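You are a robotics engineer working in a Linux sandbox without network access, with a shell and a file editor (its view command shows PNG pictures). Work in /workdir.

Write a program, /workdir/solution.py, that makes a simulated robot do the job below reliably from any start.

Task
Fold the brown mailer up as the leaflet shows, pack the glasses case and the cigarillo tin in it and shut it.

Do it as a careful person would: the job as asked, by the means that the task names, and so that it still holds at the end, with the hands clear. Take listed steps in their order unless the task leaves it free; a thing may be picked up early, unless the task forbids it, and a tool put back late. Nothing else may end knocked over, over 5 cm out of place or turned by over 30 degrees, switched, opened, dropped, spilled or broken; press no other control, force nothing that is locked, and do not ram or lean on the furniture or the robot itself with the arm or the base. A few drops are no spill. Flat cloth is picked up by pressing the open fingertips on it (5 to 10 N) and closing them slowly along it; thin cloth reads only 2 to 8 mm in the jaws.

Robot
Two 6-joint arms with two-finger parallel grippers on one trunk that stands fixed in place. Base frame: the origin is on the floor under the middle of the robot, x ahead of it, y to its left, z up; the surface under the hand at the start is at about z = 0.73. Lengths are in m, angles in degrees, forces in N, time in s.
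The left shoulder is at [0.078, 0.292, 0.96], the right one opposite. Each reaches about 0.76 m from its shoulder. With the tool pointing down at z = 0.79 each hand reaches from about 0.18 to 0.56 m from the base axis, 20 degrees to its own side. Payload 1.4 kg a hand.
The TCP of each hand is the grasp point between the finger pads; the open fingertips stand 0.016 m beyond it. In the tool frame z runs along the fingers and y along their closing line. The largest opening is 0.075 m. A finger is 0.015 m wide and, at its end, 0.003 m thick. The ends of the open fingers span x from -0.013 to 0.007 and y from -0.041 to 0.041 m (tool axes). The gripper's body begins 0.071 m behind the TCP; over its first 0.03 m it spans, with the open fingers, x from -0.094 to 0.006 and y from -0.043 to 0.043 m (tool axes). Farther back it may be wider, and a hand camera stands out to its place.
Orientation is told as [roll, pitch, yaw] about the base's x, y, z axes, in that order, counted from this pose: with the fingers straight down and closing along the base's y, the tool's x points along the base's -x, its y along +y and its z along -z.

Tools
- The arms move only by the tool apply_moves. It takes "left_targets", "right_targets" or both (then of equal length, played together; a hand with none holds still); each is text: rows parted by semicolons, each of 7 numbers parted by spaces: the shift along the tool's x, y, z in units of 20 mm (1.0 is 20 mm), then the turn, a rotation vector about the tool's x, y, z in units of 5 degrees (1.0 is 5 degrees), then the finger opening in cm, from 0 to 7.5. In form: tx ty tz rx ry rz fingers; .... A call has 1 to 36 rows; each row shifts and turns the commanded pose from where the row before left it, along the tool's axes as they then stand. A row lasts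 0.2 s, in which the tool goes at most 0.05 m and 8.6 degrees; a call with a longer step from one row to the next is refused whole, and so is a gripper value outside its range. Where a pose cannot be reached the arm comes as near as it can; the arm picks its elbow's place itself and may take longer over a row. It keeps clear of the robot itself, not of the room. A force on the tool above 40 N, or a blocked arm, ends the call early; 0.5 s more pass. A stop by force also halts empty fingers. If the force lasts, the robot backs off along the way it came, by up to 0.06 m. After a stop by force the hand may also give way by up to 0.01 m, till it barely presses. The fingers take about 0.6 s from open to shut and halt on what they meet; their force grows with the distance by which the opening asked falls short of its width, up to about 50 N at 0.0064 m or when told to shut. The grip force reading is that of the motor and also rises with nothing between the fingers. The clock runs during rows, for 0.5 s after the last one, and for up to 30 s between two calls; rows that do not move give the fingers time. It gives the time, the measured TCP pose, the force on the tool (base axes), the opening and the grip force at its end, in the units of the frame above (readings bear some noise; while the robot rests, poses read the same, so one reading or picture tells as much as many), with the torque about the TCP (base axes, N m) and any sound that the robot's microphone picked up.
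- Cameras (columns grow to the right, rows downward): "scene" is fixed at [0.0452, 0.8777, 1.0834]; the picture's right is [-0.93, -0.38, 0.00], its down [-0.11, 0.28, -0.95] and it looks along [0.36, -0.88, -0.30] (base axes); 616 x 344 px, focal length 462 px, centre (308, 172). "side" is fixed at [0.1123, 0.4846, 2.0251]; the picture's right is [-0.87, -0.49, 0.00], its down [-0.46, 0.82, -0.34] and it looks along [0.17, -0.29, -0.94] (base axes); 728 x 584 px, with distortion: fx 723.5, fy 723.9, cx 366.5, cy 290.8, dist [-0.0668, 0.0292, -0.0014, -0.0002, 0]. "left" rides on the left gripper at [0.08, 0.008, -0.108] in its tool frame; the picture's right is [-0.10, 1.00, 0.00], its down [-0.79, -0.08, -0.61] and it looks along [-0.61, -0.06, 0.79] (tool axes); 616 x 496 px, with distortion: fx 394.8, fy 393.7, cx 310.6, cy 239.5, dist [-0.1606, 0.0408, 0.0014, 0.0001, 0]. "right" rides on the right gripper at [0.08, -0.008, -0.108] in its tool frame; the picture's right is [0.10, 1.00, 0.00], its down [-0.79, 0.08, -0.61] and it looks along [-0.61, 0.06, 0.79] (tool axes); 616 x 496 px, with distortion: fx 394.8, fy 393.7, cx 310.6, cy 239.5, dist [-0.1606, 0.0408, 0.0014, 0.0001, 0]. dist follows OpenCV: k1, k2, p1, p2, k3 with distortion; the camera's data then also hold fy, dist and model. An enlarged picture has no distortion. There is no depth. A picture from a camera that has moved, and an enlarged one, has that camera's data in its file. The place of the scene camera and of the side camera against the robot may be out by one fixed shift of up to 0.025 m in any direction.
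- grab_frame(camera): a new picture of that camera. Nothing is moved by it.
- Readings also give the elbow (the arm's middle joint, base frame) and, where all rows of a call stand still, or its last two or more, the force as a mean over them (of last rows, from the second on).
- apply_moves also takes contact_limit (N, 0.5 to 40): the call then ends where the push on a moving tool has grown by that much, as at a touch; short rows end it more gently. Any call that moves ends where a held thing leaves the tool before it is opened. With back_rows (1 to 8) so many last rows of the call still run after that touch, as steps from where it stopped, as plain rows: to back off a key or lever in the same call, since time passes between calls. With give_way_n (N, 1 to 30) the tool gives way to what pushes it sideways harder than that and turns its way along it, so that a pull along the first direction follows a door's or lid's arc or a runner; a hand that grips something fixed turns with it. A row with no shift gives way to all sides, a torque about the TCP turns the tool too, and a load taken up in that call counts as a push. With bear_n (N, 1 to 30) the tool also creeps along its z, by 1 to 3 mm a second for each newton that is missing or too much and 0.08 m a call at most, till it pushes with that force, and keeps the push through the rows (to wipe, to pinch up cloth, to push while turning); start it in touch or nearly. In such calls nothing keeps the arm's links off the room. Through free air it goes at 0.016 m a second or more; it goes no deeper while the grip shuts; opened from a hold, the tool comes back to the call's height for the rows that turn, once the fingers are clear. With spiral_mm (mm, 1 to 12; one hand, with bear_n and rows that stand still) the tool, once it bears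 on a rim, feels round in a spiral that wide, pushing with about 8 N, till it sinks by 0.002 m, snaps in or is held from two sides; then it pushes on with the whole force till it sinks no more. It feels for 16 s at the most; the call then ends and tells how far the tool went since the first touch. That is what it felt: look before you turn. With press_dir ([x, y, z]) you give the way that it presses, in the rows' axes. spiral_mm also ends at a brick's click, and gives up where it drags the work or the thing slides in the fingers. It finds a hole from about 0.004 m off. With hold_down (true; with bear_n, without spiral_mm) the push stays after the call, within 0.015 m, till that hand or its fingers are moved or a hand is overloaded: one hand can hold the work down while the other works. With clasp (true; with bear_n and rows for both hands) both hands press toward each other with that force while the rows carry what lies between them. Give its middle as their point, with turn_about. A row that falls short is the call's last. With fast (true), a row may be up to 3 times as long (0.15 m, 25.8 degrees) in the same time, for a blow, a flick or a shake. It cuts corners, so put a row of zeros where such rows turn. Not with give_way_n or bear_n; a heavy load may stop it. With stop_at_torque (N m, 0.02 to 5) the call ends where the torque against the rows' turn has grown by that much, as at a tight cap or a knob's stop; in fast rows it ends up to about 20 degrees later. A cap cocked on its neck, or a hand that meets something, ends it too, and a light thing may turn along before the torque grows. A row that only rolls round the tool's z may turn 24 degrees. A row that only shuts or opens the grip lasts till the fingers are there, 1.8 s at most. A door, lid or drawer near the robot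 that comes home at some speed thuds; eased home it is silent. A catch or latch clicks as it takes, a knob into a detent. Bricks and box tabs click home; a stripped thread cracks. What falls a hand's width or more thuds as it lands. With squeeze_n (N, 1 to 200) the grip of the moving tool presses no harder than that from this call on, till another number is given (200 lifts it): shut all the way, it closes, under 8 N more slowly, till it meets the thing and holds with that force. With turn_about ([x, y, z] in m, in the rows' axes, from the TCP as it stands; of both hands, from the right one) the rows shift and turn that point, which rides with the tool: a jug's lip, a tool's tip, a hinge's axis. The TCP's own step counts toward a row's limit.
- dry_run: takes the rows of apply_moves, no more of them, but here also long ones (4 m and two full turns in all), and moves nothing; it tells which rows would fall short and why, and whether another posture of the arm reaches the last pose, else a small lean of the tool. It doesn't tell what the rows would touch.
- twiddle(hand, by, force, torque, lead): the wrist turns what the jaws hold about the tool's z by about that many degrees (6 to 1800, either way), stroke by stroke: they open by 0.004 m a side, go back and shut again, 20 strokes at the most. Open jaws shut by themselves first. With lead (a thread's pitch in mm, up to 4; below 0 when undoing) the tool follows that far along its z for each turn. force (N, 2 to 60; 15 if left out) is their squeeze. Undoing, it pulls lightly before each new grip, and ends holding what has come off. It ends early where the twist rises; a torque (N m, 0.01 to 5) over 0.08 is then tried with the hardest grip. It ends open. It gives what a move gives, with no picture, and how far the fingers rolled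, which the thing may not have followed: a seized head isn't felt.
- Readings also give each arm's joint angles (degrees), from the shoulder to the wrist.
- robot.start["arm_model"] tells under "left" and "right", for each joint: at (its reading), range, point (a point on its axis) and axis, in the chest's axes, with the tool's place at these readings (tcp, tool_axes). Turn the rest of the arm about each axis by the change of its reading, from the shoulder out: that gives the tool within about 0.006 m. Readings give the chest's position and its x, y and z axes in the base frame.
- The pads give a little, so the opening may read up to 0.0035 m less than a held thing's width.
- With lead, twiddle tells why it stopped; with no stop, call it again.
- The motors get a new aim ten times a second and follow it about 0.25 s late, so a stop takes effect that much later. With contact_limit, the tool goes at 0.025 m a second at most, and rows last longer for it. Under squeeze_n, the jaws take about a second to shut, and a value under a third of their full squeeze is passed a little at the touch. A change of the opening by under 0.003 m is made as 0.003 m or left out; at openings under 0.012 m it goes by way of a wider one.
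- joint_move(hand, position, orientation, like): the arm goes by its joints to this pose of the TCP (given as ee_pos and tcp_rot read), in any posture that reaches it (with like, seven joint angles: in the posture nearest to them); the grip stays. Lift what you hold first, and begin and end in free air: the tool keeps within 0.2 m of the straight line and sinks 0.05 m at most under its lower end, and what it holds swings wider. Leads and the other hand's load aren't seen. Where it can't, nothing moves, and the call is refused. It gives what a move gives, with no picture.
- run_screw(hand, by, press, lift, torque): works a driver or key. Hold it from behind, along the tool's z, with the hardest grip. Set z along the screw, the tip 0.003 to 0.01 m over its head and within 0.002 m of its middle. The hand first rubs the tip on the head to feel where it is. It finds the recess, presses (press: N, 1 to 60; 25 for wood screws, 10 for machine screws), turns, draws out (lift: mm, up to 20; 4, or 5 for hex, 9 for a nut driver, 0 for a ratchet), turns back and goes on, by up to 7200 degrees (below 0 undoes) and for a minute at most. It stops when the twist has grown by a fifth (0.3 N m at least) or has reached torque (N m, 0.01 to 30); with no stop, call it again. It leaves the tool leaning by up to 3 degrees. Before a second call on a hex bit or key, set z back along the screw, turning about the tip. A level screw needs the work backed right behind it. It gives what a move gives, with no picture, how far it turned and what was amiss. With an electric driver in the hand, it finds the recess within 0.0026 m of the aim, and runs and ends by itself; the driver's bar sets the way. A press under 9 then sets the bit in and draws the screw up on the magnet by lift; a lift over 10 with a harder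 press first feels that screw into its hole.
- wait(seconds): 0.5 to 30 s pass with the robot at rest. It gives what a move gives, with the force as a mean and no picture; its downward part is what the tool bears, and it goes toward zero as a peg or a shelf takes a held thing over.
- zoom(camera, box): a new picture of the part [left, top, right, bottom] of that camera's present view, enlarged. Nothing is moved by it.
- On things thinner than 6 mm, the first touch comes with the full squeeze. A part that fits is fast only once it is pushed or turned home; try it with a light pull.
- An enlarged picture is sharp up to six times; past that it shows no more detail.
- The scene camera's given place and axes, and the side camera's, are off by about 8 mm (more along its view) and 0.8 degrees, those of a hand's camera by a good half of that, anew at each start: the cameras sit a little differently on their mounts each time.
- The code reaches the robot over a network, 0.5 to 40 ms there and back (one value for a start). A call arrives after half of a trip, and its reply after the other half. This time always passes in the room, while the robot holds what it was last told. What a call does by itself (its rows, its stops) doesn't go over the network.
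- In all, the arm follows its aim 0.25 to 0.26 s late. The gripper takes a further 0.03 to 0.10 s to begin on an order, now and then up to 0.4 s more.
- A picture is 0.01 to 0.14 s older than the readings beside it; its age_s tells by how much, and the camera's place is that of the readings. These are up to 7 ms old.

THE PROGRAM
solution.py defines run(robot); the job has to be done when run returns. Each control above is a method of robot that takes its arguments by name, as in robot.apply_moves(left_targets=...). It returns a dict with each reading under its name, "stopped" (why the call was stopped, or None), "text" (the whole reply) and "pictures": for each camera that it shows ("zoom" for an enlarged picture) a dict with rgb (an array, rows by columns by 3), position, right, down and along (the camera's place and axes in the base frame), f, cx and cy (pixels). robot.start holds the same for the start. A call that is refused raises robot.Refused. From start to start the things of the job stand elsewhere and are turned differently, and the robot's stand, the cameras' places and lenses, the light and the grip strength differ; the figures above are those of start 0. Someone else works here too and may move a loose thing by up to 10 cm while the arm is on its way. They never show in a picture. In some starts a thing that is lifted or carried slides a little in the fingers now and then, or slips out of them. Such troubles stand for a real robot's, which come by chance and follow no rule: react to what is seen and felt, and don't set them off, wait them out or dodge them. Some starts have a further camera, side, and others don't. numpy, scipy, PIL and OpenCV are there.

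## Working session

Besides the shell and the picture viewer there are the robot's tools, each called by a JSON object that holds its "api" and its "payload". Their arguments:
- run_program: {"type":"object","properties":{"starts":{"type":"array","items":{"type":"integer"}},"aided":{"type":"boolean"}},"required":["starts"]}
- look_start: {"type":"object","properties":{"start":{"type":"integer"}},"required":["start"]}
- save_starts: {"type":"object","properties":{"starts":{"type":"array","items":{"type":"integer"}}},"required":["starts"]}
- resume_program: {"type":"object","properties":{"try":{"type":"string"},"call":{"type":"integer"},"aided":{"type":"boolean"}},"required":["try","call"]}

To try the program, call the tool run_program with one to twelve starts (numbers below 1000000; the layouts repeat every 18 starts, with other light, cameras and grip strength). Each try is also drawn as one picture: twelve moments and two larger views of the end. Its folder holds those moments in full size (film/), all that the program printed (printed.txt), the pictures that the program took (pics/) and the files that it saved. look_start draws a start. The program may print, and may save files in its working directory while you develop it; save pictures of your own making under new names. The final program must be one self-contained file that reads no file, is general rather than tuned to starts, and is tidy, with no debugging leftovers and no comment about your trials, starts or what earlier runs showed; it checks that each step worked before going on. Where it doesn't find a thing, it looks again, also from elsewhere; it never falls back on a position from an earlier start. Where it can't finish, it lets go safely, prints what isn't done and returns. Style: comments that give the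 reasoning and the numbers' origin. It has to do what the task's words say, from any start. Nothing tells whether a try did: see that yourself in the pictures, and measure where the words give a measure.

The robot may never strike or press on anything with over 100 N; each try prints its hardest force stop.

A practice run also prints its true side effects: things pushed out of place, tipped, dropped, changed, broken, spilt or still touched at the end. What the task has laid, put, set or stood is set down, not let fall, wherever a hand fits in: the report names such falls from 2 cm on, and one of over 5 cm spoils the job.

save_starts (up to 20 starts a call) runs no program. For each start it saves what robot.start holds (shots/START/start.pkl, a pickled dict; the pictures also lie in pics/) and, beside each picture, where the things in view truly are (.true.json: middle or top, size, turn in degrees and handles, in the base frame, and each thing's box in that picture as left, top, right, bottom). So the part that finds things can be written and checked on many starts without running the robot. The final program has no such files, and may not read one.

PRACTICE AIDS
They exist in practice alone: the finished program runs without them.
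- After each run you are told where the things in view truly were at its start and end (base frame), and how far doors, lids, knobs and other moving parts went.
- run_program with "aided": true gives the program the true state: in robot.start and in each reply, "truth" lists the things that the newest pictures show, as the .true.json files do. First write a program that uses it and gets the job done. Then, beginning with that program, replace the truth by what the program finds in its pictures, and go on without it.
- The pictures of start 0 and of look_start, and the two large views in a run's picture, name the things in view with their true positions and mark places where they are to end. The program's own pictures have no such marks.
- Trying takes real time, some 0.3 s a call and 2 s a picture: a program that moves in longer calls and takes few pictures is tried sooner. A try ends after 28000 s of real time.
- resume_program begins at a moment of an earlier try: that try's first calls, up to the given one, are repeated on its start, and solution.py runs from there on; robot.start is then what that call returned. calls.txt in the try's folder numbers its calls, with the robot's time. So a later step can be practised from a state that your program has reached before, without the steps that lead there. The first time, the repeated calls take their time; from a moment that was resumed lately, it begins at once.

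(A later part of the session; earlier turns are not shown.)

```bash
cd /workdir; ls dev dev/old; wc -l dev/*.py
```

```text
dev:
arm.py
base.py
body.py
dbg.py
e25.py
e26.py
est.py
feas.py
job.py
lay.py
loc.py
mk.sh
old
rec.py
sheet.py
sim.py
steps.py
t2.py
t3.py
t4.py
t5.py
t6.py
t7.py
vis.py

dev/old:
an1.py
an2.py
apex.py
arm.py
arm_046.py
arm_old.py
base.py
base_old.py
body.py
dbg.py
dbg_old.py
e1.py
e10.py
e11.py
e12.py
e13.py
e14.py
e15.py
e16.py
e17.py
e18.py
e19.py
e2.py
e20.py
e21.py
e22.py
e23.py
e24.py
e25.py
e26.py
e3.py
e4.py
e5.py
e6.py
e7.py
e8.py
e9.py
est.py
feas.py
fitclear.py
job.py
job_046.py
lay.py
loc.py
map.py
pnp.py
rec.py
rect.py
rect2.py
sheet.py
sim.py
steps.py
t2.py
t3.py
t4.py
t5.py
t6.py
t7.py
vis.py
   218 dev/arm.py
    95 dev/base.py
    64 dev/body.py
   103 dev/dbg.py
     9 dev/e25.py
    24 dev/e26.py
   288 dev/est.py
    36 dev/feas.py
   401 dev/job.py
    13 dev/lay.py
    54 dev/loc.py
    13 dev/rec.py
    17 dev/sheet.py
   198 dev/sim.py
     2 dev/steps.py
    10 dev/t2.py
    15 dev/t3.py
     7 dev/t4.py
     5 dev/t5.py
     5 dev/t6.py
    14 dev/t7.py
   184 dev/vis.py
  1775 total
```

```bash
cd /workdir/dev; cat base.py body.py
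```

```text
"""Folds a roll-end mailer as its leaflet shows, packs the glasses case and the cigarillo tin, and shuts it.

Card springs back, so every crease is first folded well past its angle, one hand folding while the other holds.
The arms are soft and their readings are some degrees off, so one filter (World) estimates the mailer's place,
its 16 creases and the arms' errors from the mailer's edges in the pictures, and each push is commanded as a
pose plus the lead that the joints need to give its force.

Units: m in the base frame; mm in the box frame (origin in the middle of the mailer's floor, on the table;
u toward the lid, v to the left, z up); degrees for creases (0 flat, 90 shut) and for the hands' attitudes.
"""
import re
from collections import namedtuple
from itertools import product

import cv2
import numpy as np
from scipy.spatial.distance import cdist
from scipy.spatial.transform import Rotation

U, V, UP = np.eye(3)
TABLE = 0.73
HANDS = ('left', 'right')
SIDE = {'left': 1, 'right': -1}
OTHER = {'left': 'right', 'right': 'left'}
R0 = np.diag([-1.0, 1.0, -1.0])  # the tool's axes at roll = pitch = yaw = 0


class Halt(Exception):
    """A step cannot go on as planned."""


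def unit(v):
    return np.asarray(v, float) / np.linalg.norm(v)


def rotmat(v):
    return cv2.Rodrigues(np.asarray(v, float))[0]


def rotvec(R):
    return cv2.Rodrigues(np.ascontiguousarray(R))[0].ravel()


def turn(axis, deg):
    return rotmat(unit(axis) * np.radians(deg))


def from_rpy(rpy):
    return Rotation.from_euler('xyz', rpy, degrees=True).as_matrix() @ R0


class Kin:
    """One arm's kinematics, from robot.start['arm_model'] without its third joint, which never moves."""

    def __init__(self, model, chest):
        k = [0, 1, 3, 4, 5, 6]
        self.at = np.radians(np.array(model['at'])[k])
        self.lim = np.radians(np.array(model['range'])[k])
        self.pt = np.array(model['point'])[k] + chest
        self.ax = np.array([unit(model['axis'][i]) for i in k])
        self.p0 = np.array(model['tcp']) + chest
        u, _, vt = np.linalg.svd(np.array(model['tool_axes']).T)
        self.R0 = u @ vt

    def fk(self, q):
        """The tool's place and axes, and a point on and the direction of each joint's axis."""
        R, t, pts, axs = np.eye(3), np.zeros(3), [], []
        for i in range(6):
            pts.append(R @ self.pt[i] + t)
            axs.append(R @ self.ax[i])
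            Ri = rotmat(self.ax[i] * (q[i] - self.at[i]))
            R, t = R @ Ri, t + R @ (self.pt[i] - Ri @ self.pt[i])
        return R @ self.p0 + t, R @ self.R0, np.array(pts), np.array(axs)

    def jac(self, q):
        p, R, pts, axs = self.fk(q)
        return p, R, np.vstack([np.cross(axs, p - pts).T, axs.T])

    def guess(self, p):
        """Elbow up, the arm turned toward p."""
        d = p - self.pt[0]
        return np.array([np.arctan2(d[1], d[0]) * self.ax[0, 2], 0.9, 1.5, 0.7, 1.57, 0])

    def ik(self, p, R, q, rounds=40):
        """Joint angles near q for this pose, and what is left of the error (a radian counts as 0.2 m)."""
        weight = np.array([1, 1, 1, 0.2, 0.2, 0.2])
        for _ in range(rounds):
            pc, Rc, J = self.jac(q)
            e = np.r_[p - pc, rotvec(R @ Rc.T)] * weight
            if np.linalg.norm(e) < 3e-5:
                break
            J = J * weight[:, None]
            dq = np.linalg.solve(J.T @ J + 1e-5 * np.eye(6), J.T @ e)
            q = np.clip(q + dq * min(1, 0.4 / np.abs(dq).max()), *self.lim.T)
        return q, np.linalg.norm(e)


# ---------------------------------------------------------------- the robot's body and its softness

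TIP = np.array([0, 0, 0.016])           # between the fingertips (tool axes)
HEEL = np.array([0.006, 0, -0.071])     # the edge of the gripper's body on the camera's side
APEX = np.array([0.006, 0.039, 0.0135])  # the corner of an open fingertip that the hand's camera sees

# Balls (x, y, z, radius) that fill one finger and the gripper with its camera, and the box of the beam
# that carries the shoulders; sized from the task's figures and from pictures of the robot.
FINGER = np.array([(0, 1.5, 12, 5), (-1, 3, -2, 7), (-14, 3, -2, 7), (-2, 5, -18, 8), (-16, 5, -18, 8), (-30, 4, -18, 7),
                   (-4, 8, -36, 11), (-24, 8, -36, 10), (-46, 5, -36, 9)]
                  + [(x, 12, -58, 14) for x in (-6, -25, -44, -63, -83)]) / 1000
PALM = np.array([(x, y, -77, 14) for x in (-8, -44, -80) for y in (-32, 0, 32)]
                + [(-44, 0, z, 31) for z in (-100, -125, -150, -175)]
                + [(-86, 0, -97, 18), (88, 0, -118, 26)] + [(x, 0, -116, 9) for x in (0, 18, 36, 54)]) / 1000
BEAM = np.array([[-0.2, -0.48, 0.78], [0.147, 0.48, 0.892]])

STIFF = np.array([80, 80, 80, 10, 10, 10])  # N m per radian that a joint lags, from force readings against lag
# The share of a joint's lag by which its link gives way unread, within the friction band and beyond it.
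GIVE, FLEX = np.array([0.3, 0.1, 0.08, 0.17, 0.2, 0.2]), 0.05


def balls(kin, q, grip):
    """The hand (opened by grip cm), the wrist and the arm as balls in the base frame."""
    p, R, pts, axs = kin.fk(q)
    finger = FINGER + [0, grip / 200, 0, 0]
    hand = np.vstack([finger, finger * [1, -1, 1, 1], PALM])
    arch = np.cross(unit(pts[3] - pts[2]), axs[2]) * 0.03
    motor = axs[4] * np.sign(axs[4] @ (pts[4] - pts[3]))
    limb = [(*(pts[4] + motor * 0.012), 0.035), (*(pts[4] + motor * 0.034), 0.036),
            (*((pts[3] + pts[4]) / 2 + motor * 0.035), 0.032), (*pts[3], 0.046), (*pts[2], 0.045)]
    limb += [(*(pts[3] + (pts[2] - pts[3] + arch) * t), 0.033) for t in (0.17, 0.33, 0.5, 0.67, 0.83)]
    limb += [(*(pts[2] + (pts[1] - pts[2]) * t), 0.036) for t in (0.2, 0.4)]
    return np.vstack([np.column_stack([hand[:, :3] @ R.T + p, hand[:, 3]]), limb])


def apart(a, b):
    return (cdist(a[:, :3], b[:, :3]) - a[:, 3:] - b[:, 3]).min()


def off_box(centres, radii, low, high):
    return (np.linalg.norm(np.maximum(np.maximum(low - centres, centres - high), 0), axis=-1) - radii).min()


def gravity_torque(kin, q):
    """Rough masses will do: this only scales the sag and the shoulder's friction."""
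    p, R, pts, axs = kin.fk(q)
    tau = np.zeros(6)
    for kg, at, n in ((1.0, p + R @ [-0.044, 0, -0.13], 6), (0.6, pts[3], 3),
                      (0.6, (pts[2] + pts[3]) / 2, 3), (1.0, (pts[1] + pts[2]) / 2, 2)):
        d = at - pts[:n]
        tau[:n] += 9.8 * kg * (d[:, 0] * axs[:n, 1] - d[:, 1] * axs[:n, 0])
    return tau


def dead_band(kin, q):
    """How far short of its command friction leaves each joint, as the readings show it."""
    return np.radians([0.4, 0.15 + 0.13 * abs(gravity_torque(kin, q)[1]), 0.75, 0.7, 0.65, 0.6])


def bend(kin, q, lag):
    band = 1.3 * dead_band(kin, q)
    return FLEX * lag + (GIVE - FLEX) * np.clip(lag, -band, band)
```

```bash
cd /workdir/dev; cat vis.py
```

```text
# ---------------------------------------------------------------- the mailer

HALF = 0.0015  # half the card's thickness
Panel = namedtuple('Panel', 'parent at axis outline')


def blank():
    """The flat blank's panels, measured on pictures of it (mm): parent, a point on the crease, its axis, the outline."""
    def whole(half):
        return half + [(u, -v) for u, v in half[::-1]]

    parts = {'base': (None, (0, 0), (0, 0), whole([(-59, 98), (59, 98)])),
             'front': ('base', (-59, 0), (0, 1), whole([(-116, 0.1), (-118.5, 7), (-127, 11), (-127, 95), (-59, 95)])),
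             'back': ('base', (59, 0), (0, -1), whole([(127, 95), (59, 95)])),
             'lid': ('back', (127, 0), (0, -1), whole([(241.5, 87.5), (127, 87.5)])),
             'flap': ('lid', (241.5, 0), (0, -1),
                      whole([(302.5, 60), (300.5, 69.5), (296, 76), (289, 80.5), (281, 82), (241.5, 82)]))}
    ear = [(62.3, 95), (62.3, 145.3), (66, 149.3), (108.7, 149.3), (122.7, 124.5), (124.5, 95)]
    wing = [(129.8, 87.5), (131.2, 97), (135, 106), (141, 115), (151.4, 126), (164.8, 136.7), (178, 145.3),
            (213.5, 145.3), (234.6, 87.5)]
    outer = [(59, 98.2), (60.5, 104), (60.5, 166.3), (-60.5, 166.3), (-60.5, 104), (-59, 98.2)]
    for n, s in (('L', 1), ('R', -1)):
        for name, parent, v, pts in (('fear', 'front', 95, [(-u, v) for u, v in ear]), ('bear', 'back', 95, ear),
                                     ('outer', 'base', 98.2, outer),
                                     ('top', 'outer' + n, 166.3, [(56.2, 166.3), (56, 173), (-56, 173), (-56.2, 166.3)]),
                                     ('inner', 'top' + n, 173, [(56, 173), (53, 238.3), (-53, 238.3), (-56, 173)]),
                                     ('wing', 'lid', 87.5, wing)):
            parts[name + n] = (parent, (0, s * v), (s, 0), [(a, s * b) for a, b in pts])
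    panels = {}
    for name, (parent, at, axis, pts) in parts.items():
        pts = np.array(pts) / 1000
        anticlockwise = cv2.contourArea(pts.astype(np.float32), oriented=True) > 0
        panels[name] = Panel(parent, np.r_[at, 0] / 1000, np.r_[axis, 0.0], pts if anticlockwise else pts[::-1])
    return panels


PANELS = blank()  # 'fear' and 'bear' are the front and back ears
NAMES = list(PANELS)
HINGES = NAMES[1:]


def hangs_on(name, hinge):
    return name is not None and (name == hinge or hangs_on(PANELS[name].parent, hinge))


def hull_sides(outline):
    """The panel's convex hull as 12 half planes (a, b, c), inside where a u + b v <= c."""
    hull = cv2.convexHull(outline.astype(np.float32))[:, 0]
    normals = np.array([unit([d[1], -d[0]]) for d in np.roll(hull, -1, 0) - hull])
    return np.resize(np.column_stack([normals, np.sum(normals * hull, 1)]), (12, 3))


def edge_points():
    """Points every 4 mm round all panels and the four slots: place, direction, panel, and whether the card is cut there."""
    slots = [np.array(list(product(sorted([su * 0.0185, su * 0.0435]), sorted([sv * 0.089, sv * 0.094]))))[[0, 1, 3, 2]]
             for su, sv in product((1, -1), (1, -1))]
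    rows = []
    for i, loop in list(enumerate(p.outline for p in PANELS.values())) + [(0, s) for s in slots]:
        for a, b in zip(loop, np.roll(loop, -1, 0)):
            n, t = int(np.linalg.norm(b - a) / 0.004), unit(b - a)
            for p in a + np.outer(np.arange(n) + 0.5, b - a) / max(n, 1):
                beyond = np.r_[p + 0.0008 * np.array([t[1], -t[0]]), -1]
                rows.append((*p, 0, *t, 0, i, np.all(np.delete((SIDES @ beyond).max(1), i) > 0)))
    rows = np.array(rows)
    return rows[:, :3], rows[:, 3:6], rows[:, 6].astype(int), rows[:, 7] > 0


CARRIES = np.array([[hangs_on(n, h) for n in NAMES] for h in HINGES])
BOUNDS = [np.array([[*f(p.outline, 0), z] for p in PANELS.values()]) for f, z in ((np.min, -HALF), (np.max, HALF))]
SIDES = np.array([hull_sides(p.outline) for p in PANELS.values()])
EDGE_AT, EDGE_ALONG, EDGE_PANEL, EDGE_CUT = edge_points()


def fold(angles):
    """Rotation and shift that take each panel from the flat blank to its place in the box frame (m)."""
    Rs, ts = {None: np.eye(3)}, {None: UP * HALF}
    for name, p in PANELS.items():
        H = rotmat(p.axis * np.radians(angles.get(name, 0)))
        Rs[name], ts[name] = Rs[p.parent] @ H, ts[p.parent] + Rs[p.parent] @ (p.at - H @ p.at)
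    return np.array([Rs[n] for n in NAMES]), np.array([ts[n] for n in NAMES])


def crossings(Rs, ts, eye, points):
    """For each point and panel, how far (m) beyond the point the ray from the eye meets that panel; inf if it does not."""
    a = np.einsum('kji,kj->ki', Rs, eye - ts)[:, None]
    d = (points - eye) @ Rs
    t = -a[..., 2] / (d[..., 2] + 1e-12)
    hit = a[..., :2] + t[..., None] * d[..., :2]
    inside = (t > 0) & (hit @ SIDES[:, :, :2].transpose(0, 2, 1) <= SIDES[:, None, :, 2]).all(2)
    return np.where(inside, (t - 1) * np.linalg.norm(points - eye, axis=1), np.inf).T


# ---------------------------------------------------------------- pictures

def sample(image, px, border=cv2.BORDER_REPLICATE):
    px = px.astype(np.float32)
    return cv2.remap(image, px[..., 0], px[..., 1], cv2.INTER_LINEAR, borderMode=border)


class View:
    """A picture with its lens. R and p are the camera's axes and place: in the tool frame for a hand's camera."""

    def __init__(self, name, pic):
        self.name = name
        u, _, vt = np.linalg.svd(np.array([pic['right'], pic['down'], pic['along']], float).T)
        self.R, self.p = u @ vt, np.array(pic['position'], float)
        self.f = np.array([pic['f'], pic.get('fy', pic['f'])], float)
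        self.c = np.array([pic['cx'], pic['cy']]) - 0.5
        self.dist = np.array(pic.get('dist', np.zeros(5)), float)
        self.size = np.array(pic['rgb'].shape[1::-1])
        self.rgb = cv2.GaussianBlur(pic['rgb'].astype(np.float32), (0, 0), 0.7)
        red, _, blue = cv2.split(self.rgb)
        # The brown card is about 0.25 warmer than the grey table, in light and in shade; the 25 damps dark grain.
        self.warm = (red - blue) / (red + blue + 25)
        self.light = np.log(self.rgb.mean(2) + 12)
        self.hidden = np.zeros(self.warm.shape, np.uint8)
        self.q = self.bend = None

    def pix(self, C):
        """Pixels of points in the camera's frame."""
        x, y = np.moveaxis(C[..., :2] / np.maximum(C[..., 2:], 1e-3), -1, 0)
        r2 = np.minimum(x * x + y * y, 1.6)
        k1, k2, p1, p2, k3 = self.dist
        g = 1 + r2 * (k1 + r2 * (k2 + r2 * k3))
        d = [x * g + 2 * p1 * x * y + p2 * (r2 + 2 * x * x), y * g + p1 * (r2 + 2 * y * y) + 2 * p2 * x * y]
        return np.clip(np.stack(d, -1) * self.f + self.c, -5000, 5000)

    def rays(self, px):
        """Directions, in the camera's frame, of these pixels."""
        K = np.array([[self.f[0], 0, self.c[0]], [0, self.f[1], self.c[1]], [0, 0, 1]])
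        px = np.asarray(px, float).reshape(-1, 1, 2)
        xy = cv2.undistortPointsIter(px, K, self.dist, None, None, (3, 20, 1e-6))[:, 0]
        return np.column_stack([xy, np.ones(len(xy))])

    def sees(self, px):
        inside = (px > 5).all(-1) & (px < self.size - 6).all(-1)
        col, row = np.moveaxis(np.clip(px, 0, self.size - 1).astype(int), -1, 0)
        return inside & (self.hidden[row, col] == 0)

    def hide_shape(self, C):
        """Leaves out the convex shape with these corners, and a rim of 7 pixels."""
        hull = cv2.convexHull(self.pix(C).astype(np.int32))
        cv2.fillConvexPoly(self.hidden, hull, 1)
        cv2.polylines(self.hidden, [hull], True, 1, 14)

    def hide_balls(self, C, radii):
        for c, r in zip(C, radii):
            if c[2] > r and np.abs(c[:2]).max() < 1.2 * c[2] + r:
                size = self.f[0] * (r + 0.006) * np.linalg.norm(c) / c[2] ** 2
                cv2.circle(self.hidden, self.pix(c).astype(int).tolist(), int(size), 1, -1)

    def card(self):
        """+1 where the colour is the card's, -1 where it is not, 0 where the robot is in the way."""
        smooth = cv2.blur(self.warm, (5, 5))
        seen = smooth[(self.hidden == 0) & (self.light > np.median(self.light) - 0.5)]
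        table = np.percentile(seen, 20) if len(seen) else 0  # takes the camera's colour cast out
        return np.clip((smooth - table - 0.11) / 0.04, -1, 1) * (self.hidden == 0)

    def fingertip(self, guess):
        """The pixel of the dark fingertip near the guess, if it stands out against what lies behind it."""
        x, y = np.round(guess).astype(int)
        win = cv2.resize(self.rgb[y - 40:y + 50, x - 45:x + 45].mean(2), None, fx=4, fy=4, interpolation=cv2.INTER_CUBIC)
        dark, light = np.percentile(win[240:], 10), np.percentile(win[:160], 25)
        n, labels, stats, _ = cv2.connectedComponentsWithStats((win < (dark + light) / 2).astype(np.uint8))
        fingers = [i for i in range(1, n) if stats[i, 1] + stats[i, 3] == len(win) and stats[i, 4] > 3000]
        if light < dark * 1.5 + 8 or len(fingers) != 1 or stats[fingers[0], 1] < 8:
            return None
        rows, cols = np.nonzero(labels == fingers[0])
        end = rows < rows.min() + 24
        if not 300 < end.sum() < 1400:
            return None
        return (np.array([cols[end].mean(), rows[end].mean()]) + 0.5) / 4 - 0.5 + [x - 45, y - 40]

    def mount_error(self, opening):
        """How far the hand's camera sits from its stated place, judged by where it sees its open fingertips."""
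        mid, half = APEX * [1, 0, 1] - self.p, V * (APEX[1] - (0.075 - opening) / 2)
        px = [self.fingertip(self.pix((mid + s * half) @ self.R)) for s in (-1, 1)]
        if px[0] is None or px[1] is None:
            return None
        r = self.rays(px) @ self.R.T
        tips = r * np.linalg.lstsq(np.stack([-r[0], r[1]], 1), 2 * half, rcond=None)[0][:, None]
        return mid - tips.mean(0) if np.linalg.norm(tips[1] - tips[0] - 2 * half) < 0.002 else None
```

```bash
cd /workdir/dev; cat est.py
```

```text
# ---------------------------------------------------------------- the filter

OUTLINE, CUT, FAINT = range(3)  # an edge against the room; a cut edge's dark flutes against card; plain card against card
Edges = namedtuple('Edges', 'px normal kind weight panel at grad')
GRID = 0.004  # m per cell of the maps of the table, which span x from -0.2 to 1.1 and y from -0.7 to 0.9
CELLS = np.stack(np.meshgrid(np.arange(-0.2, 1.1, GRID), np.arange(-0.7, 0.9, GRID), TABLE, indexing='ij'), -1)[:, :, 0]


def cell(points):
    """(column, row) in those maps."""
    return ((np.asarray(points)[..., :2] - CELLS[0, 0, :2]) / GRID)[..., ::-1]


def contrast(view, e, reach):
    """How much each place across each edge, up to reach pixels either way, looks like that edge: 1 is plain to see."""
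    s = np.arange(-reach - 2, reach + 3)
    across = e.px[:, None] + s[:, None] * e.normal[:, None]
    along = 1.5 * e.normal[:, None, ::-1] * [1, -1]

    def step(image):
        k = sum(sample(image, across + t * along) for t in (-1, 0, 1)) / 3
        return (k[:, :-4] + 1.5 * k[:, 1:-3] - 1.5 * k[:, 3:-1] - k[:, 4:]) / 2.5

    warm, light, kind = step(view.warm) / 0.11, step(view.light) / 0.25, e.kind[:, None]
    return np.where(kind == OUTLINE, warm, np.where(kind == CUT, light, np.abs(light))) * view.sees(across[:, 2:-2])


class World:
    """Kalman filter over the arms' and cameras' errors, the mailer's place and its creases."""

    def __init__(self, kin):
        self.kin, self.at, self.x, spread = kin, {}, np.zeros(0), []
        deg = np.radians
        # Each arm: six joint offsets and the sag of joints 2 to 5 per N m; what is left of its error at the present
        # posture ('play'); the turn of its camera. The spreads are those that the task states.
        blocks = [(h, deg([0] * 7 + [0.1, 1, 1]), deg([1, 1.3, 1.5, 1.7, 1.7, 2, 0.1, 0.2, 0.7, 0.7])) for h in HANDS]
        blocks += [(h + ' play', [0] * 6, deg([0.15, 0.2, 0.2, 0.3, 0.35, 0.35])) for h in HANDS]
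        blocks += [(h + ' cam', [0] * 3, deg([0.5] * 3)) for h in HANDS]
        blocks += [('scene', [0] * 6, [0.015] * 6), ('box', [0.4, 0.1, 0], [0.1] * 3), ('fold', [0] * 16, [1e-3] * 16)]
        for name, mean, sd in blocks:
            self.at[name] = np.arange(len(sd)) + len(self.x)
            self.x, spread = np.r_[self.x, mean], np.r_[spread, sd]
        self.spread, self.P = spread, np.diag(spread ** 2)
        self.mount = {h: np.zeros(3) for h in HANDS}
        self.doubted = []
        self.rng = np.random.default_rng(0)

    def basis(self, h, q):
        """Joint offsets per state variable; the sag counts from the torques of a middling posture."""
        tau = gravity_torque(self.kin[h], q) - [0, 8, 4.5, 0, 0, 0]
        B = np.zeros((6, len(self.x)))
        B[:, self.at[h]], B[:, self.at[h + ' play']] = np.hstack([np.eye(6), np.diag(tau)[:, 1:5]]), np.eye(6)
        return B

    def offset(self, h, q):
        return self.basis(h, q) @ self.x

    @property
    def pose(self):
        return self.x[self.at['box']]

    def frame(self, x=None):
        bx, by, heading = (self.x if x is None else x)[self.at['box']]
        return rotmat(UP * heading), np.array([bx, by, TABLE])

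    def angles(self, x=None):
        return dict(zip(HINGES, np.degrees((self.x if x is None else x)[self.at['fold']])))

    def panels(self, x=None, **folds):
        Rb, c = self.frame(x)
        Rs, ts = fold({**self.angles(x), **folds})
        return Rb @ Rs, ts @ Rb.T + c

    def off_card(self, b, only=NAMES, **folds):
        """The least distance from the balls b to these panels."""
        Rs, ts = self.panels(**folds)
        k = [NAMES.index(n) for n in only]
        return off_box(np.einsum('kji,nkj->nki', Rs[k], b[:, None, :3] - ts[k]), b[:, 3:], BOUNDS[0][k], BOUNDS[1][k])

    def reset(self, i, mean, sd):
        self.x[i], self.P[i, :], self.P[:, i] = mean, 0, 0
        self.P[i, i] = np.square(sd)

    def hinge(self, name):
        return self.at['fold'][HINGES.index(name)]

    def expect(self, sd, **folds):
        """These creases should now stand so, give or take sd; the next update searches their whole range."""
        for name, deg in folds.items():
            self.reset(self.hinge(name), np.radians(deg), np.radians(sd))
            self.doubted.append(name)

    def doubt(self, name):
        return np.degrees(np.sqrt(self.P[self.hinge(name), self.hinge(name)]))

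    def drift(self, mm):
        """The mailer may have slid by so much (and turned as much, 0.17 m out), and what stands may have given a little."""
        box, folds = self.at['box'], self.at['fold']
        self.P[box, box] += (mm / 1000 / np.array([1, 1, 0.17])) ** 2
        off_table = (np.abs(self.x[folds]) > 0.05) @ CARRIES[:, 1:]
        self.P[folds, folds] += off_table * np.radians(0.3 * min(mm, 4)) ** 2

    def camera(self, view, x):
        """The camera's axes and place, and its twist (shift, turn) per state variable."""
        name, A = view.name, np.zeros((6, len(x)))
        if name not in HANDS:
            d, A[:, self.at[name]] = x[self.at[name]], np.eye(6)
            return rotmat(d[3:]) @ view.R, view.p + d[:3], A
        B = self.basis(name, view.q)
        p, R, pts, axs = self.kin[name].fk(view.q + view.bend + B @ x)
        # The camera's turn is taken about the fingertips, since mount_error has already pinned their place in its picture.
        D, tips = rotmat(x[self.at[name + ' cam']]), APEX * [1, 0, 1]
        stalk = R @ D @ (view.p + self.mount[name] - tips)
        eye = p + R @ tips + stalk
        A = np.vstack([np.cross(axs, eye - pts).T, axs.T]) @ B
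        A[:, self.at[name + ' cam']] = np.vstack([np.cross(R.T, stalk).T, R])
        return R @ D @ view.R, eye, A

    def edges(self, view, x, still=False):
        """The mailer's edges that this view should show; with still, only those that no doubted crease moves."""
        Rc, eye, _ = self.camera(view, x)
        Rs, ts = self.panels(x)
        i = EDGE_PANEL
        along = np.einsum('nij,nj->ni', Rs[i], EDGE_ALONG)
        out = np.cross(along, Rs[i, :, 2])
        face = Rs[:, :, 2] * np.sign(np.sum(Rs[:, :, 2] * (eye - ts), 1))[:, None]
        at = np.einsum('nij,nj->ni', Rs[i], EDGE_AT) + ts[i] + HALF * face[i] + 0.001 * out * ~EDGE_CUT[:, None]
        C = (at - eye) @ Rc
        px = view.pix(C)
        keep = (C[:, 2] > 0.03) & (np.abs(C[:, :2]).max(1) < C[:, 2]) & view.sees(px)
        if still:
            keep &= ~CARRIES[[HINGES.index(n) for n in self.doubted]].any(0)[i]
        i, along, out, at, C, px, cut = [a[keep] for a in (i, along, out, at, C, px, EDGE_CUT)]
        grad = np.stack([(view.pix(C + 1e-5 * Rc[k]) - px) / 1e-5 for k in range(3)], -1)
        t = np.einsum('nij,nj->ni', grad, along)
        normal = t[:, ::-1] * [1, -1] / (np.linalg.norm(t, axis=1)[:, None] + 1e-9)
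        normal *= np.where(np.einsum('ni,nij,nj->n', normal, grad, out) < 0, -1, 1)[:, None]
        beside = at + normal @ Rc[:, :2].T * np.maximum(0.003, 3 * C[:, 2:] / view.f[0])
        others = np.arange(len(NAMES)) != i[:, None]
        covered = ((crossings(Rs, ts, eye, at) < -0.003) & others).any(1)
        backed = (np.isfinite(crossings(Rs, ts, eye, beside)) & others).any(1)
        flutes = np.einsum('ni,nij,nj->n', normal, grad, face[i]) * -2 * HALF  # width of the cut face in pixels
        kind = np.where(backed, np.where(flutes > 1.5, CUT, FAINT), OUTLINE)
        # Points less than 5 pixels apart tell the same thing twice.
        weight = np.minimum(np.linalg.norm(t, axis=1) * 0.004 / 5, 1) * np.where(kind == FAINT, 0.4, 1)
        keep = ~covered & (cut | ~backed)
        return Edges(*[a[keep] for a in (px, normal, kind, weight, i, at, grad)])

    def jacobian(self, view, x, e, g):
        """Change per state variable of the edges' pixels along some direction, g being that change per metre."""
        _, eye, A = self.camera(view, x)
        Rs, ts = self.panels(x)
        J = -np.hstack([g, np.cross(e.at - eye, g)]) @ A
        J[:, self.at['box']] = np.column_stack([g[:, :2], np.cross(e.at - self.frame(x)[1], g)[:, 2]])
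        moment = np.cross(e.at, g)
        for k, name in enumerate(HINGES):
            axis, pivot = Rs[k + 1] @ PANELS[name].axis, Rs[k + 1] @ PANELS[name].at + ts[k + 1]
            J[:, self.at['fold'][k]] = CARRIES[k, e.panel] * (moment @ axis - g @ np.cross(axis, pivot))
        return J

    def rough(self, view, x, P):
        """Of thousands of states drawn round x, narrowing down on the best, the one whose outline fits the view best."""
        e = self.edges(view, x, still=True)
        k = np.nonzero(e.kind == OUTLINE)[0]
        if len(k) < 15:
            return x
        e = Edges(*[a[k[::1 + len(k) // 200]] for a in e])
        J = np.stack([self.jacobian(view, x, e, e.grad[:, c]) for c in (0, 1)], -1) .transpose(1, 0, 2)
        L = np.linalg.cholesky(P + 1e-14 * np.eye(len(x)))
        J = np.tensordot(L.T, J, 1)
        width, best = np.sqrt(np.mean(np.sum(J ** 2, 0))), np.zeros((1, len(x)))
        for scale in (1.4, 0.7, 0.35, 0.18, 0.09):
            blur = np.clip(0.25 * scale * width, 1.5, 12)
            slope = np.dstack(np.gradient(cv2.GaussianBlur(view.warm, (0, 0), blur))[::-1]) * (view.hidden == 0)[..., None]
            z = np.vstack([best, np.repeat(best, 1500 // len(best), 0)])
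            z[len(best):] += scale * self.rng.normal(size=z[len(best):].shape)
            step = -np.sum(sample(slope, e.px + np.tensordot(z, J, 1), cv2.BORDER_CONSTANT) * e.normal, 2) * blur * 2.5
            best = z[np.argsort(-np.minimum(step / 0.2, 1) @ e.weight)[:30]]
        seen = J.reshape(len(x), -1)
        return x + L @ np.linalg.solve(seen @ seen.T + 50 * np.eye(len(x)), seen @ (best[0] @ seen))

    def fit(self, views, x, prior, P, reaches, still=False):
        """Gauss-Newton from x: each edge point is drawn to the likeliest edge within reach pixels, strays counting less."""
        Pi = np.linalg.inv(P)
        H = Pi
        for reach in reaches:
            rows = [np.zeros((0, len(x) + 2))]
            for view in views:
                e = self.edges(view, x, still)
                if len(e.px):
                    c, s, n = contrast(view, e, reach), np.arange(-reach, reach + 1), np.arange(len(e.px))
                    j = np.clip((c * np.exp(-0.5 * (s / reach) ** 2)).argmax(1), 1, 2 * reach - 1)
                    left, peak, right = c[n, j - 1], c[n, j], c[n, j + 1]
                    d = s[j] + np.clip(0.5 * (left - right) / np.minimum(left - 2 * peak + right, -1e-6), -1, 1)
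                    J = self.jacobian(view, x, e, np.einsum('ni,nij->nj', e.normal, e.grad))
                    # The model is good to 0.5 mm, the picture to 0.7 pixels; neighbours share their errors (the 8).
                    sd = np.maximum(np.hypot(0.7, 0.0005 * np.linalg.norm(e.grad[:, 0], axis=1)), reach / 4)
                    rows.append(np.column_stack([J / sd[:, None], d / sd, e.weight / 8])[peak > 0.36])
            rows = np.vstack(rows)
            J, d, dx = rows[:, :-2], rows[:, -2], np.zeros(len(x))
            for _ in range(4):
                w = rows[:, -1] / (1 + (d - J @ dx) ** 2 / 2) ** 2
                H = J.T @ (J * w[:, None]) + Pi
                dx = np.linalg.solve(H, J.T @ (w * d) - Pi @ (x - prior))
            x = x + dx
        P = np.linalg.inv(H)
        return x, (P + P.T) / 2

    def score(self, view, x, reach=2):
        """What the view says for state x: each edge point counts for it if it is there, and against it if not."""
        e = self.edges(view, x)
        if not len(e.px):
            return 0.0
        return e.weight @ (np.clip(contrast(view, e, reach).max(1), 0, 1) - np.where(e.kind == FAINT, 0.3, 0.45))

    def match(self, view):
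        """How much of the mailer's outline should be in this view, and what share of that is found."""
        e = self.edges(view, self.x)
        w = e.weight * (e.kind == OUTLINE)
        return (w.sum(), w @ (contrast(view, e, 3).max(1) > 0.36) / w.sum()) if w.sum() else (0, 0)

    def scan(self, views, x, name):
        """x with this crease at the angle that fits best; an angle far from the expected one needs good evidence."""
        i = self.hinge(name)
        trials = np.tile(x, (70, 1))
        trials[:, i] = np.radians(np.linspace(-42, 130, 70))
        odd = np.minimum(0.5 * (trials[:, i] - self.x[i]) ** 2 / self.P[i, i], 4)
        return trials[np.argmax([sum(self.score(v, t, 3) for v in views) for t in trials] - odd)]

    def update(self, views):
        for play in [self.at[v.name + ' play'] for v in views if v.name in HANDS]:
            self.reset(play, 0, self.spread[play])
        x, P = self.x, self.P
        for view in views:  # first the panels that have not moved, view by view
            fits = [self.fit([view], start, x, P, (10, 6, 4), still=True) for start in (x, self.rough(view, x, P))]
            x, P = max(fits, key=lambda f: self.score(view, f[0]) - 0.5 * (f[0] - x) @ np.linalg.solve(P, f[0] - x))
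        for name in self.doubted * min(len(self.doubted), 2):
            x = self.scan(views, x, name)
        for i in map(self.hinge, self.doubted):  # a crease that was found far off is not drawn back
            self.x[i] = np.clip(self.x[i], x[i] - np.sqrt(self.P[i, i]), x[i] + np.sqrt(self.P[i, i]))
        self.x, self.P = self.fit(views, x, self.x, self.P, (6, 4, 3))
        self.doubted = []

    def from_above(self, view, image):
        """The image laid on the table's map, 0 where the view shows nothing."""
        Rc, eye, _ = self.camera(view, self.x)
        C = (CELLS - eye) @ Rc
        px = view.pix(C)
        return sample(image.astype(np.float32), px) * view.sees(px) * (np.abs(C[..., :2]).max(2) < C[..., 2])

    def shadow(self, eye, x):
        """The cells of the map that the mailer covers, as seen from the eye."""
        image = np.zeros(CELLS.shape[:2], np.float32)
        for R, t, p in zip(*self.panels(x), PANELS.values()):
            d = p.outline @ R[:, :2].T + t - eye
            corners = cell(eye + d * (TABLE - eye[2]) / np.minimum(d[:, 2:], -0.02))
            cv2.fillPoly(image, [np.round(corners).astype(np.int32)], 1)
        return image

    def locate(self, views):
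        """Searches the whole table for the mailer as it is folded: card within its outline and none for 3 cm round it."""
        maps = [(self.from_above(v, v.card()), self.camera(v, self.x)[1]) for v in views]
        x, best, half = self.x.copy(), (-np.inf, None), int(0.36 / GRID)
        middle = np.round(cell(self.pose)).astype(int).tolist()
        for heading in np.radians(np.arange(-180, 180, 5)):
            x[self.at['box'][2]], total = heading, 0
            for seen, eye in maps:
                card = cv2.getRectSubPix(self.shadow(eye, x), (2 * half + 1,) * 2, middle)
                fits = cv2.filter2D(seen, -1, 2 * card - cv2.dilate(card, np.ones((15, 15))), borderType=cv2.BORDER_CONSTANT)
                total = total + cv2.GaussianBlur(fits, (0, 0), 0.012 / GRID)  # the views disagree by some centimetres
            best = max(best, (total.max(), (*CELLS.reshape(-1, 3)[total.argmax(), :2], heading)))
        self.reset(self.at['box'], best[1], (0.02, 0.02, 0.07))
        self.update(views)

    def free_table(self, views):
        """For each cell, the distance to the nearest one that is unseen, or on a sharp edge in half the views of it.

        The table is plain and shadows are soft or move with the arms, so that is its rim, or something on it."""
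        seen = edgy = 0
        for view in views:
            slope = np.hypot(*np.gradient(cv2.GaussianBlur(view.light, (0, 0), 1.2)))
            card = cv2.dilate(self.shadow(self.camera(view, self.x)[1], self.x), np.ones((5, 5)))
            seen = seen + self.from_above(view, view.hidden == 0)
            edgy = edgy + cv2.dilate(self.from_above(view, slope > 0.025) * (1 - card), np.ones((2, 2)))
        free = (edgy < 0.45 * seen) | (self.shadow(self.frame()[1] + UP, self.x) > 0)
        return cv2.distanceTransform(free.astype(np.uint8), cv2.DIST_L2, 5) * GRID
```

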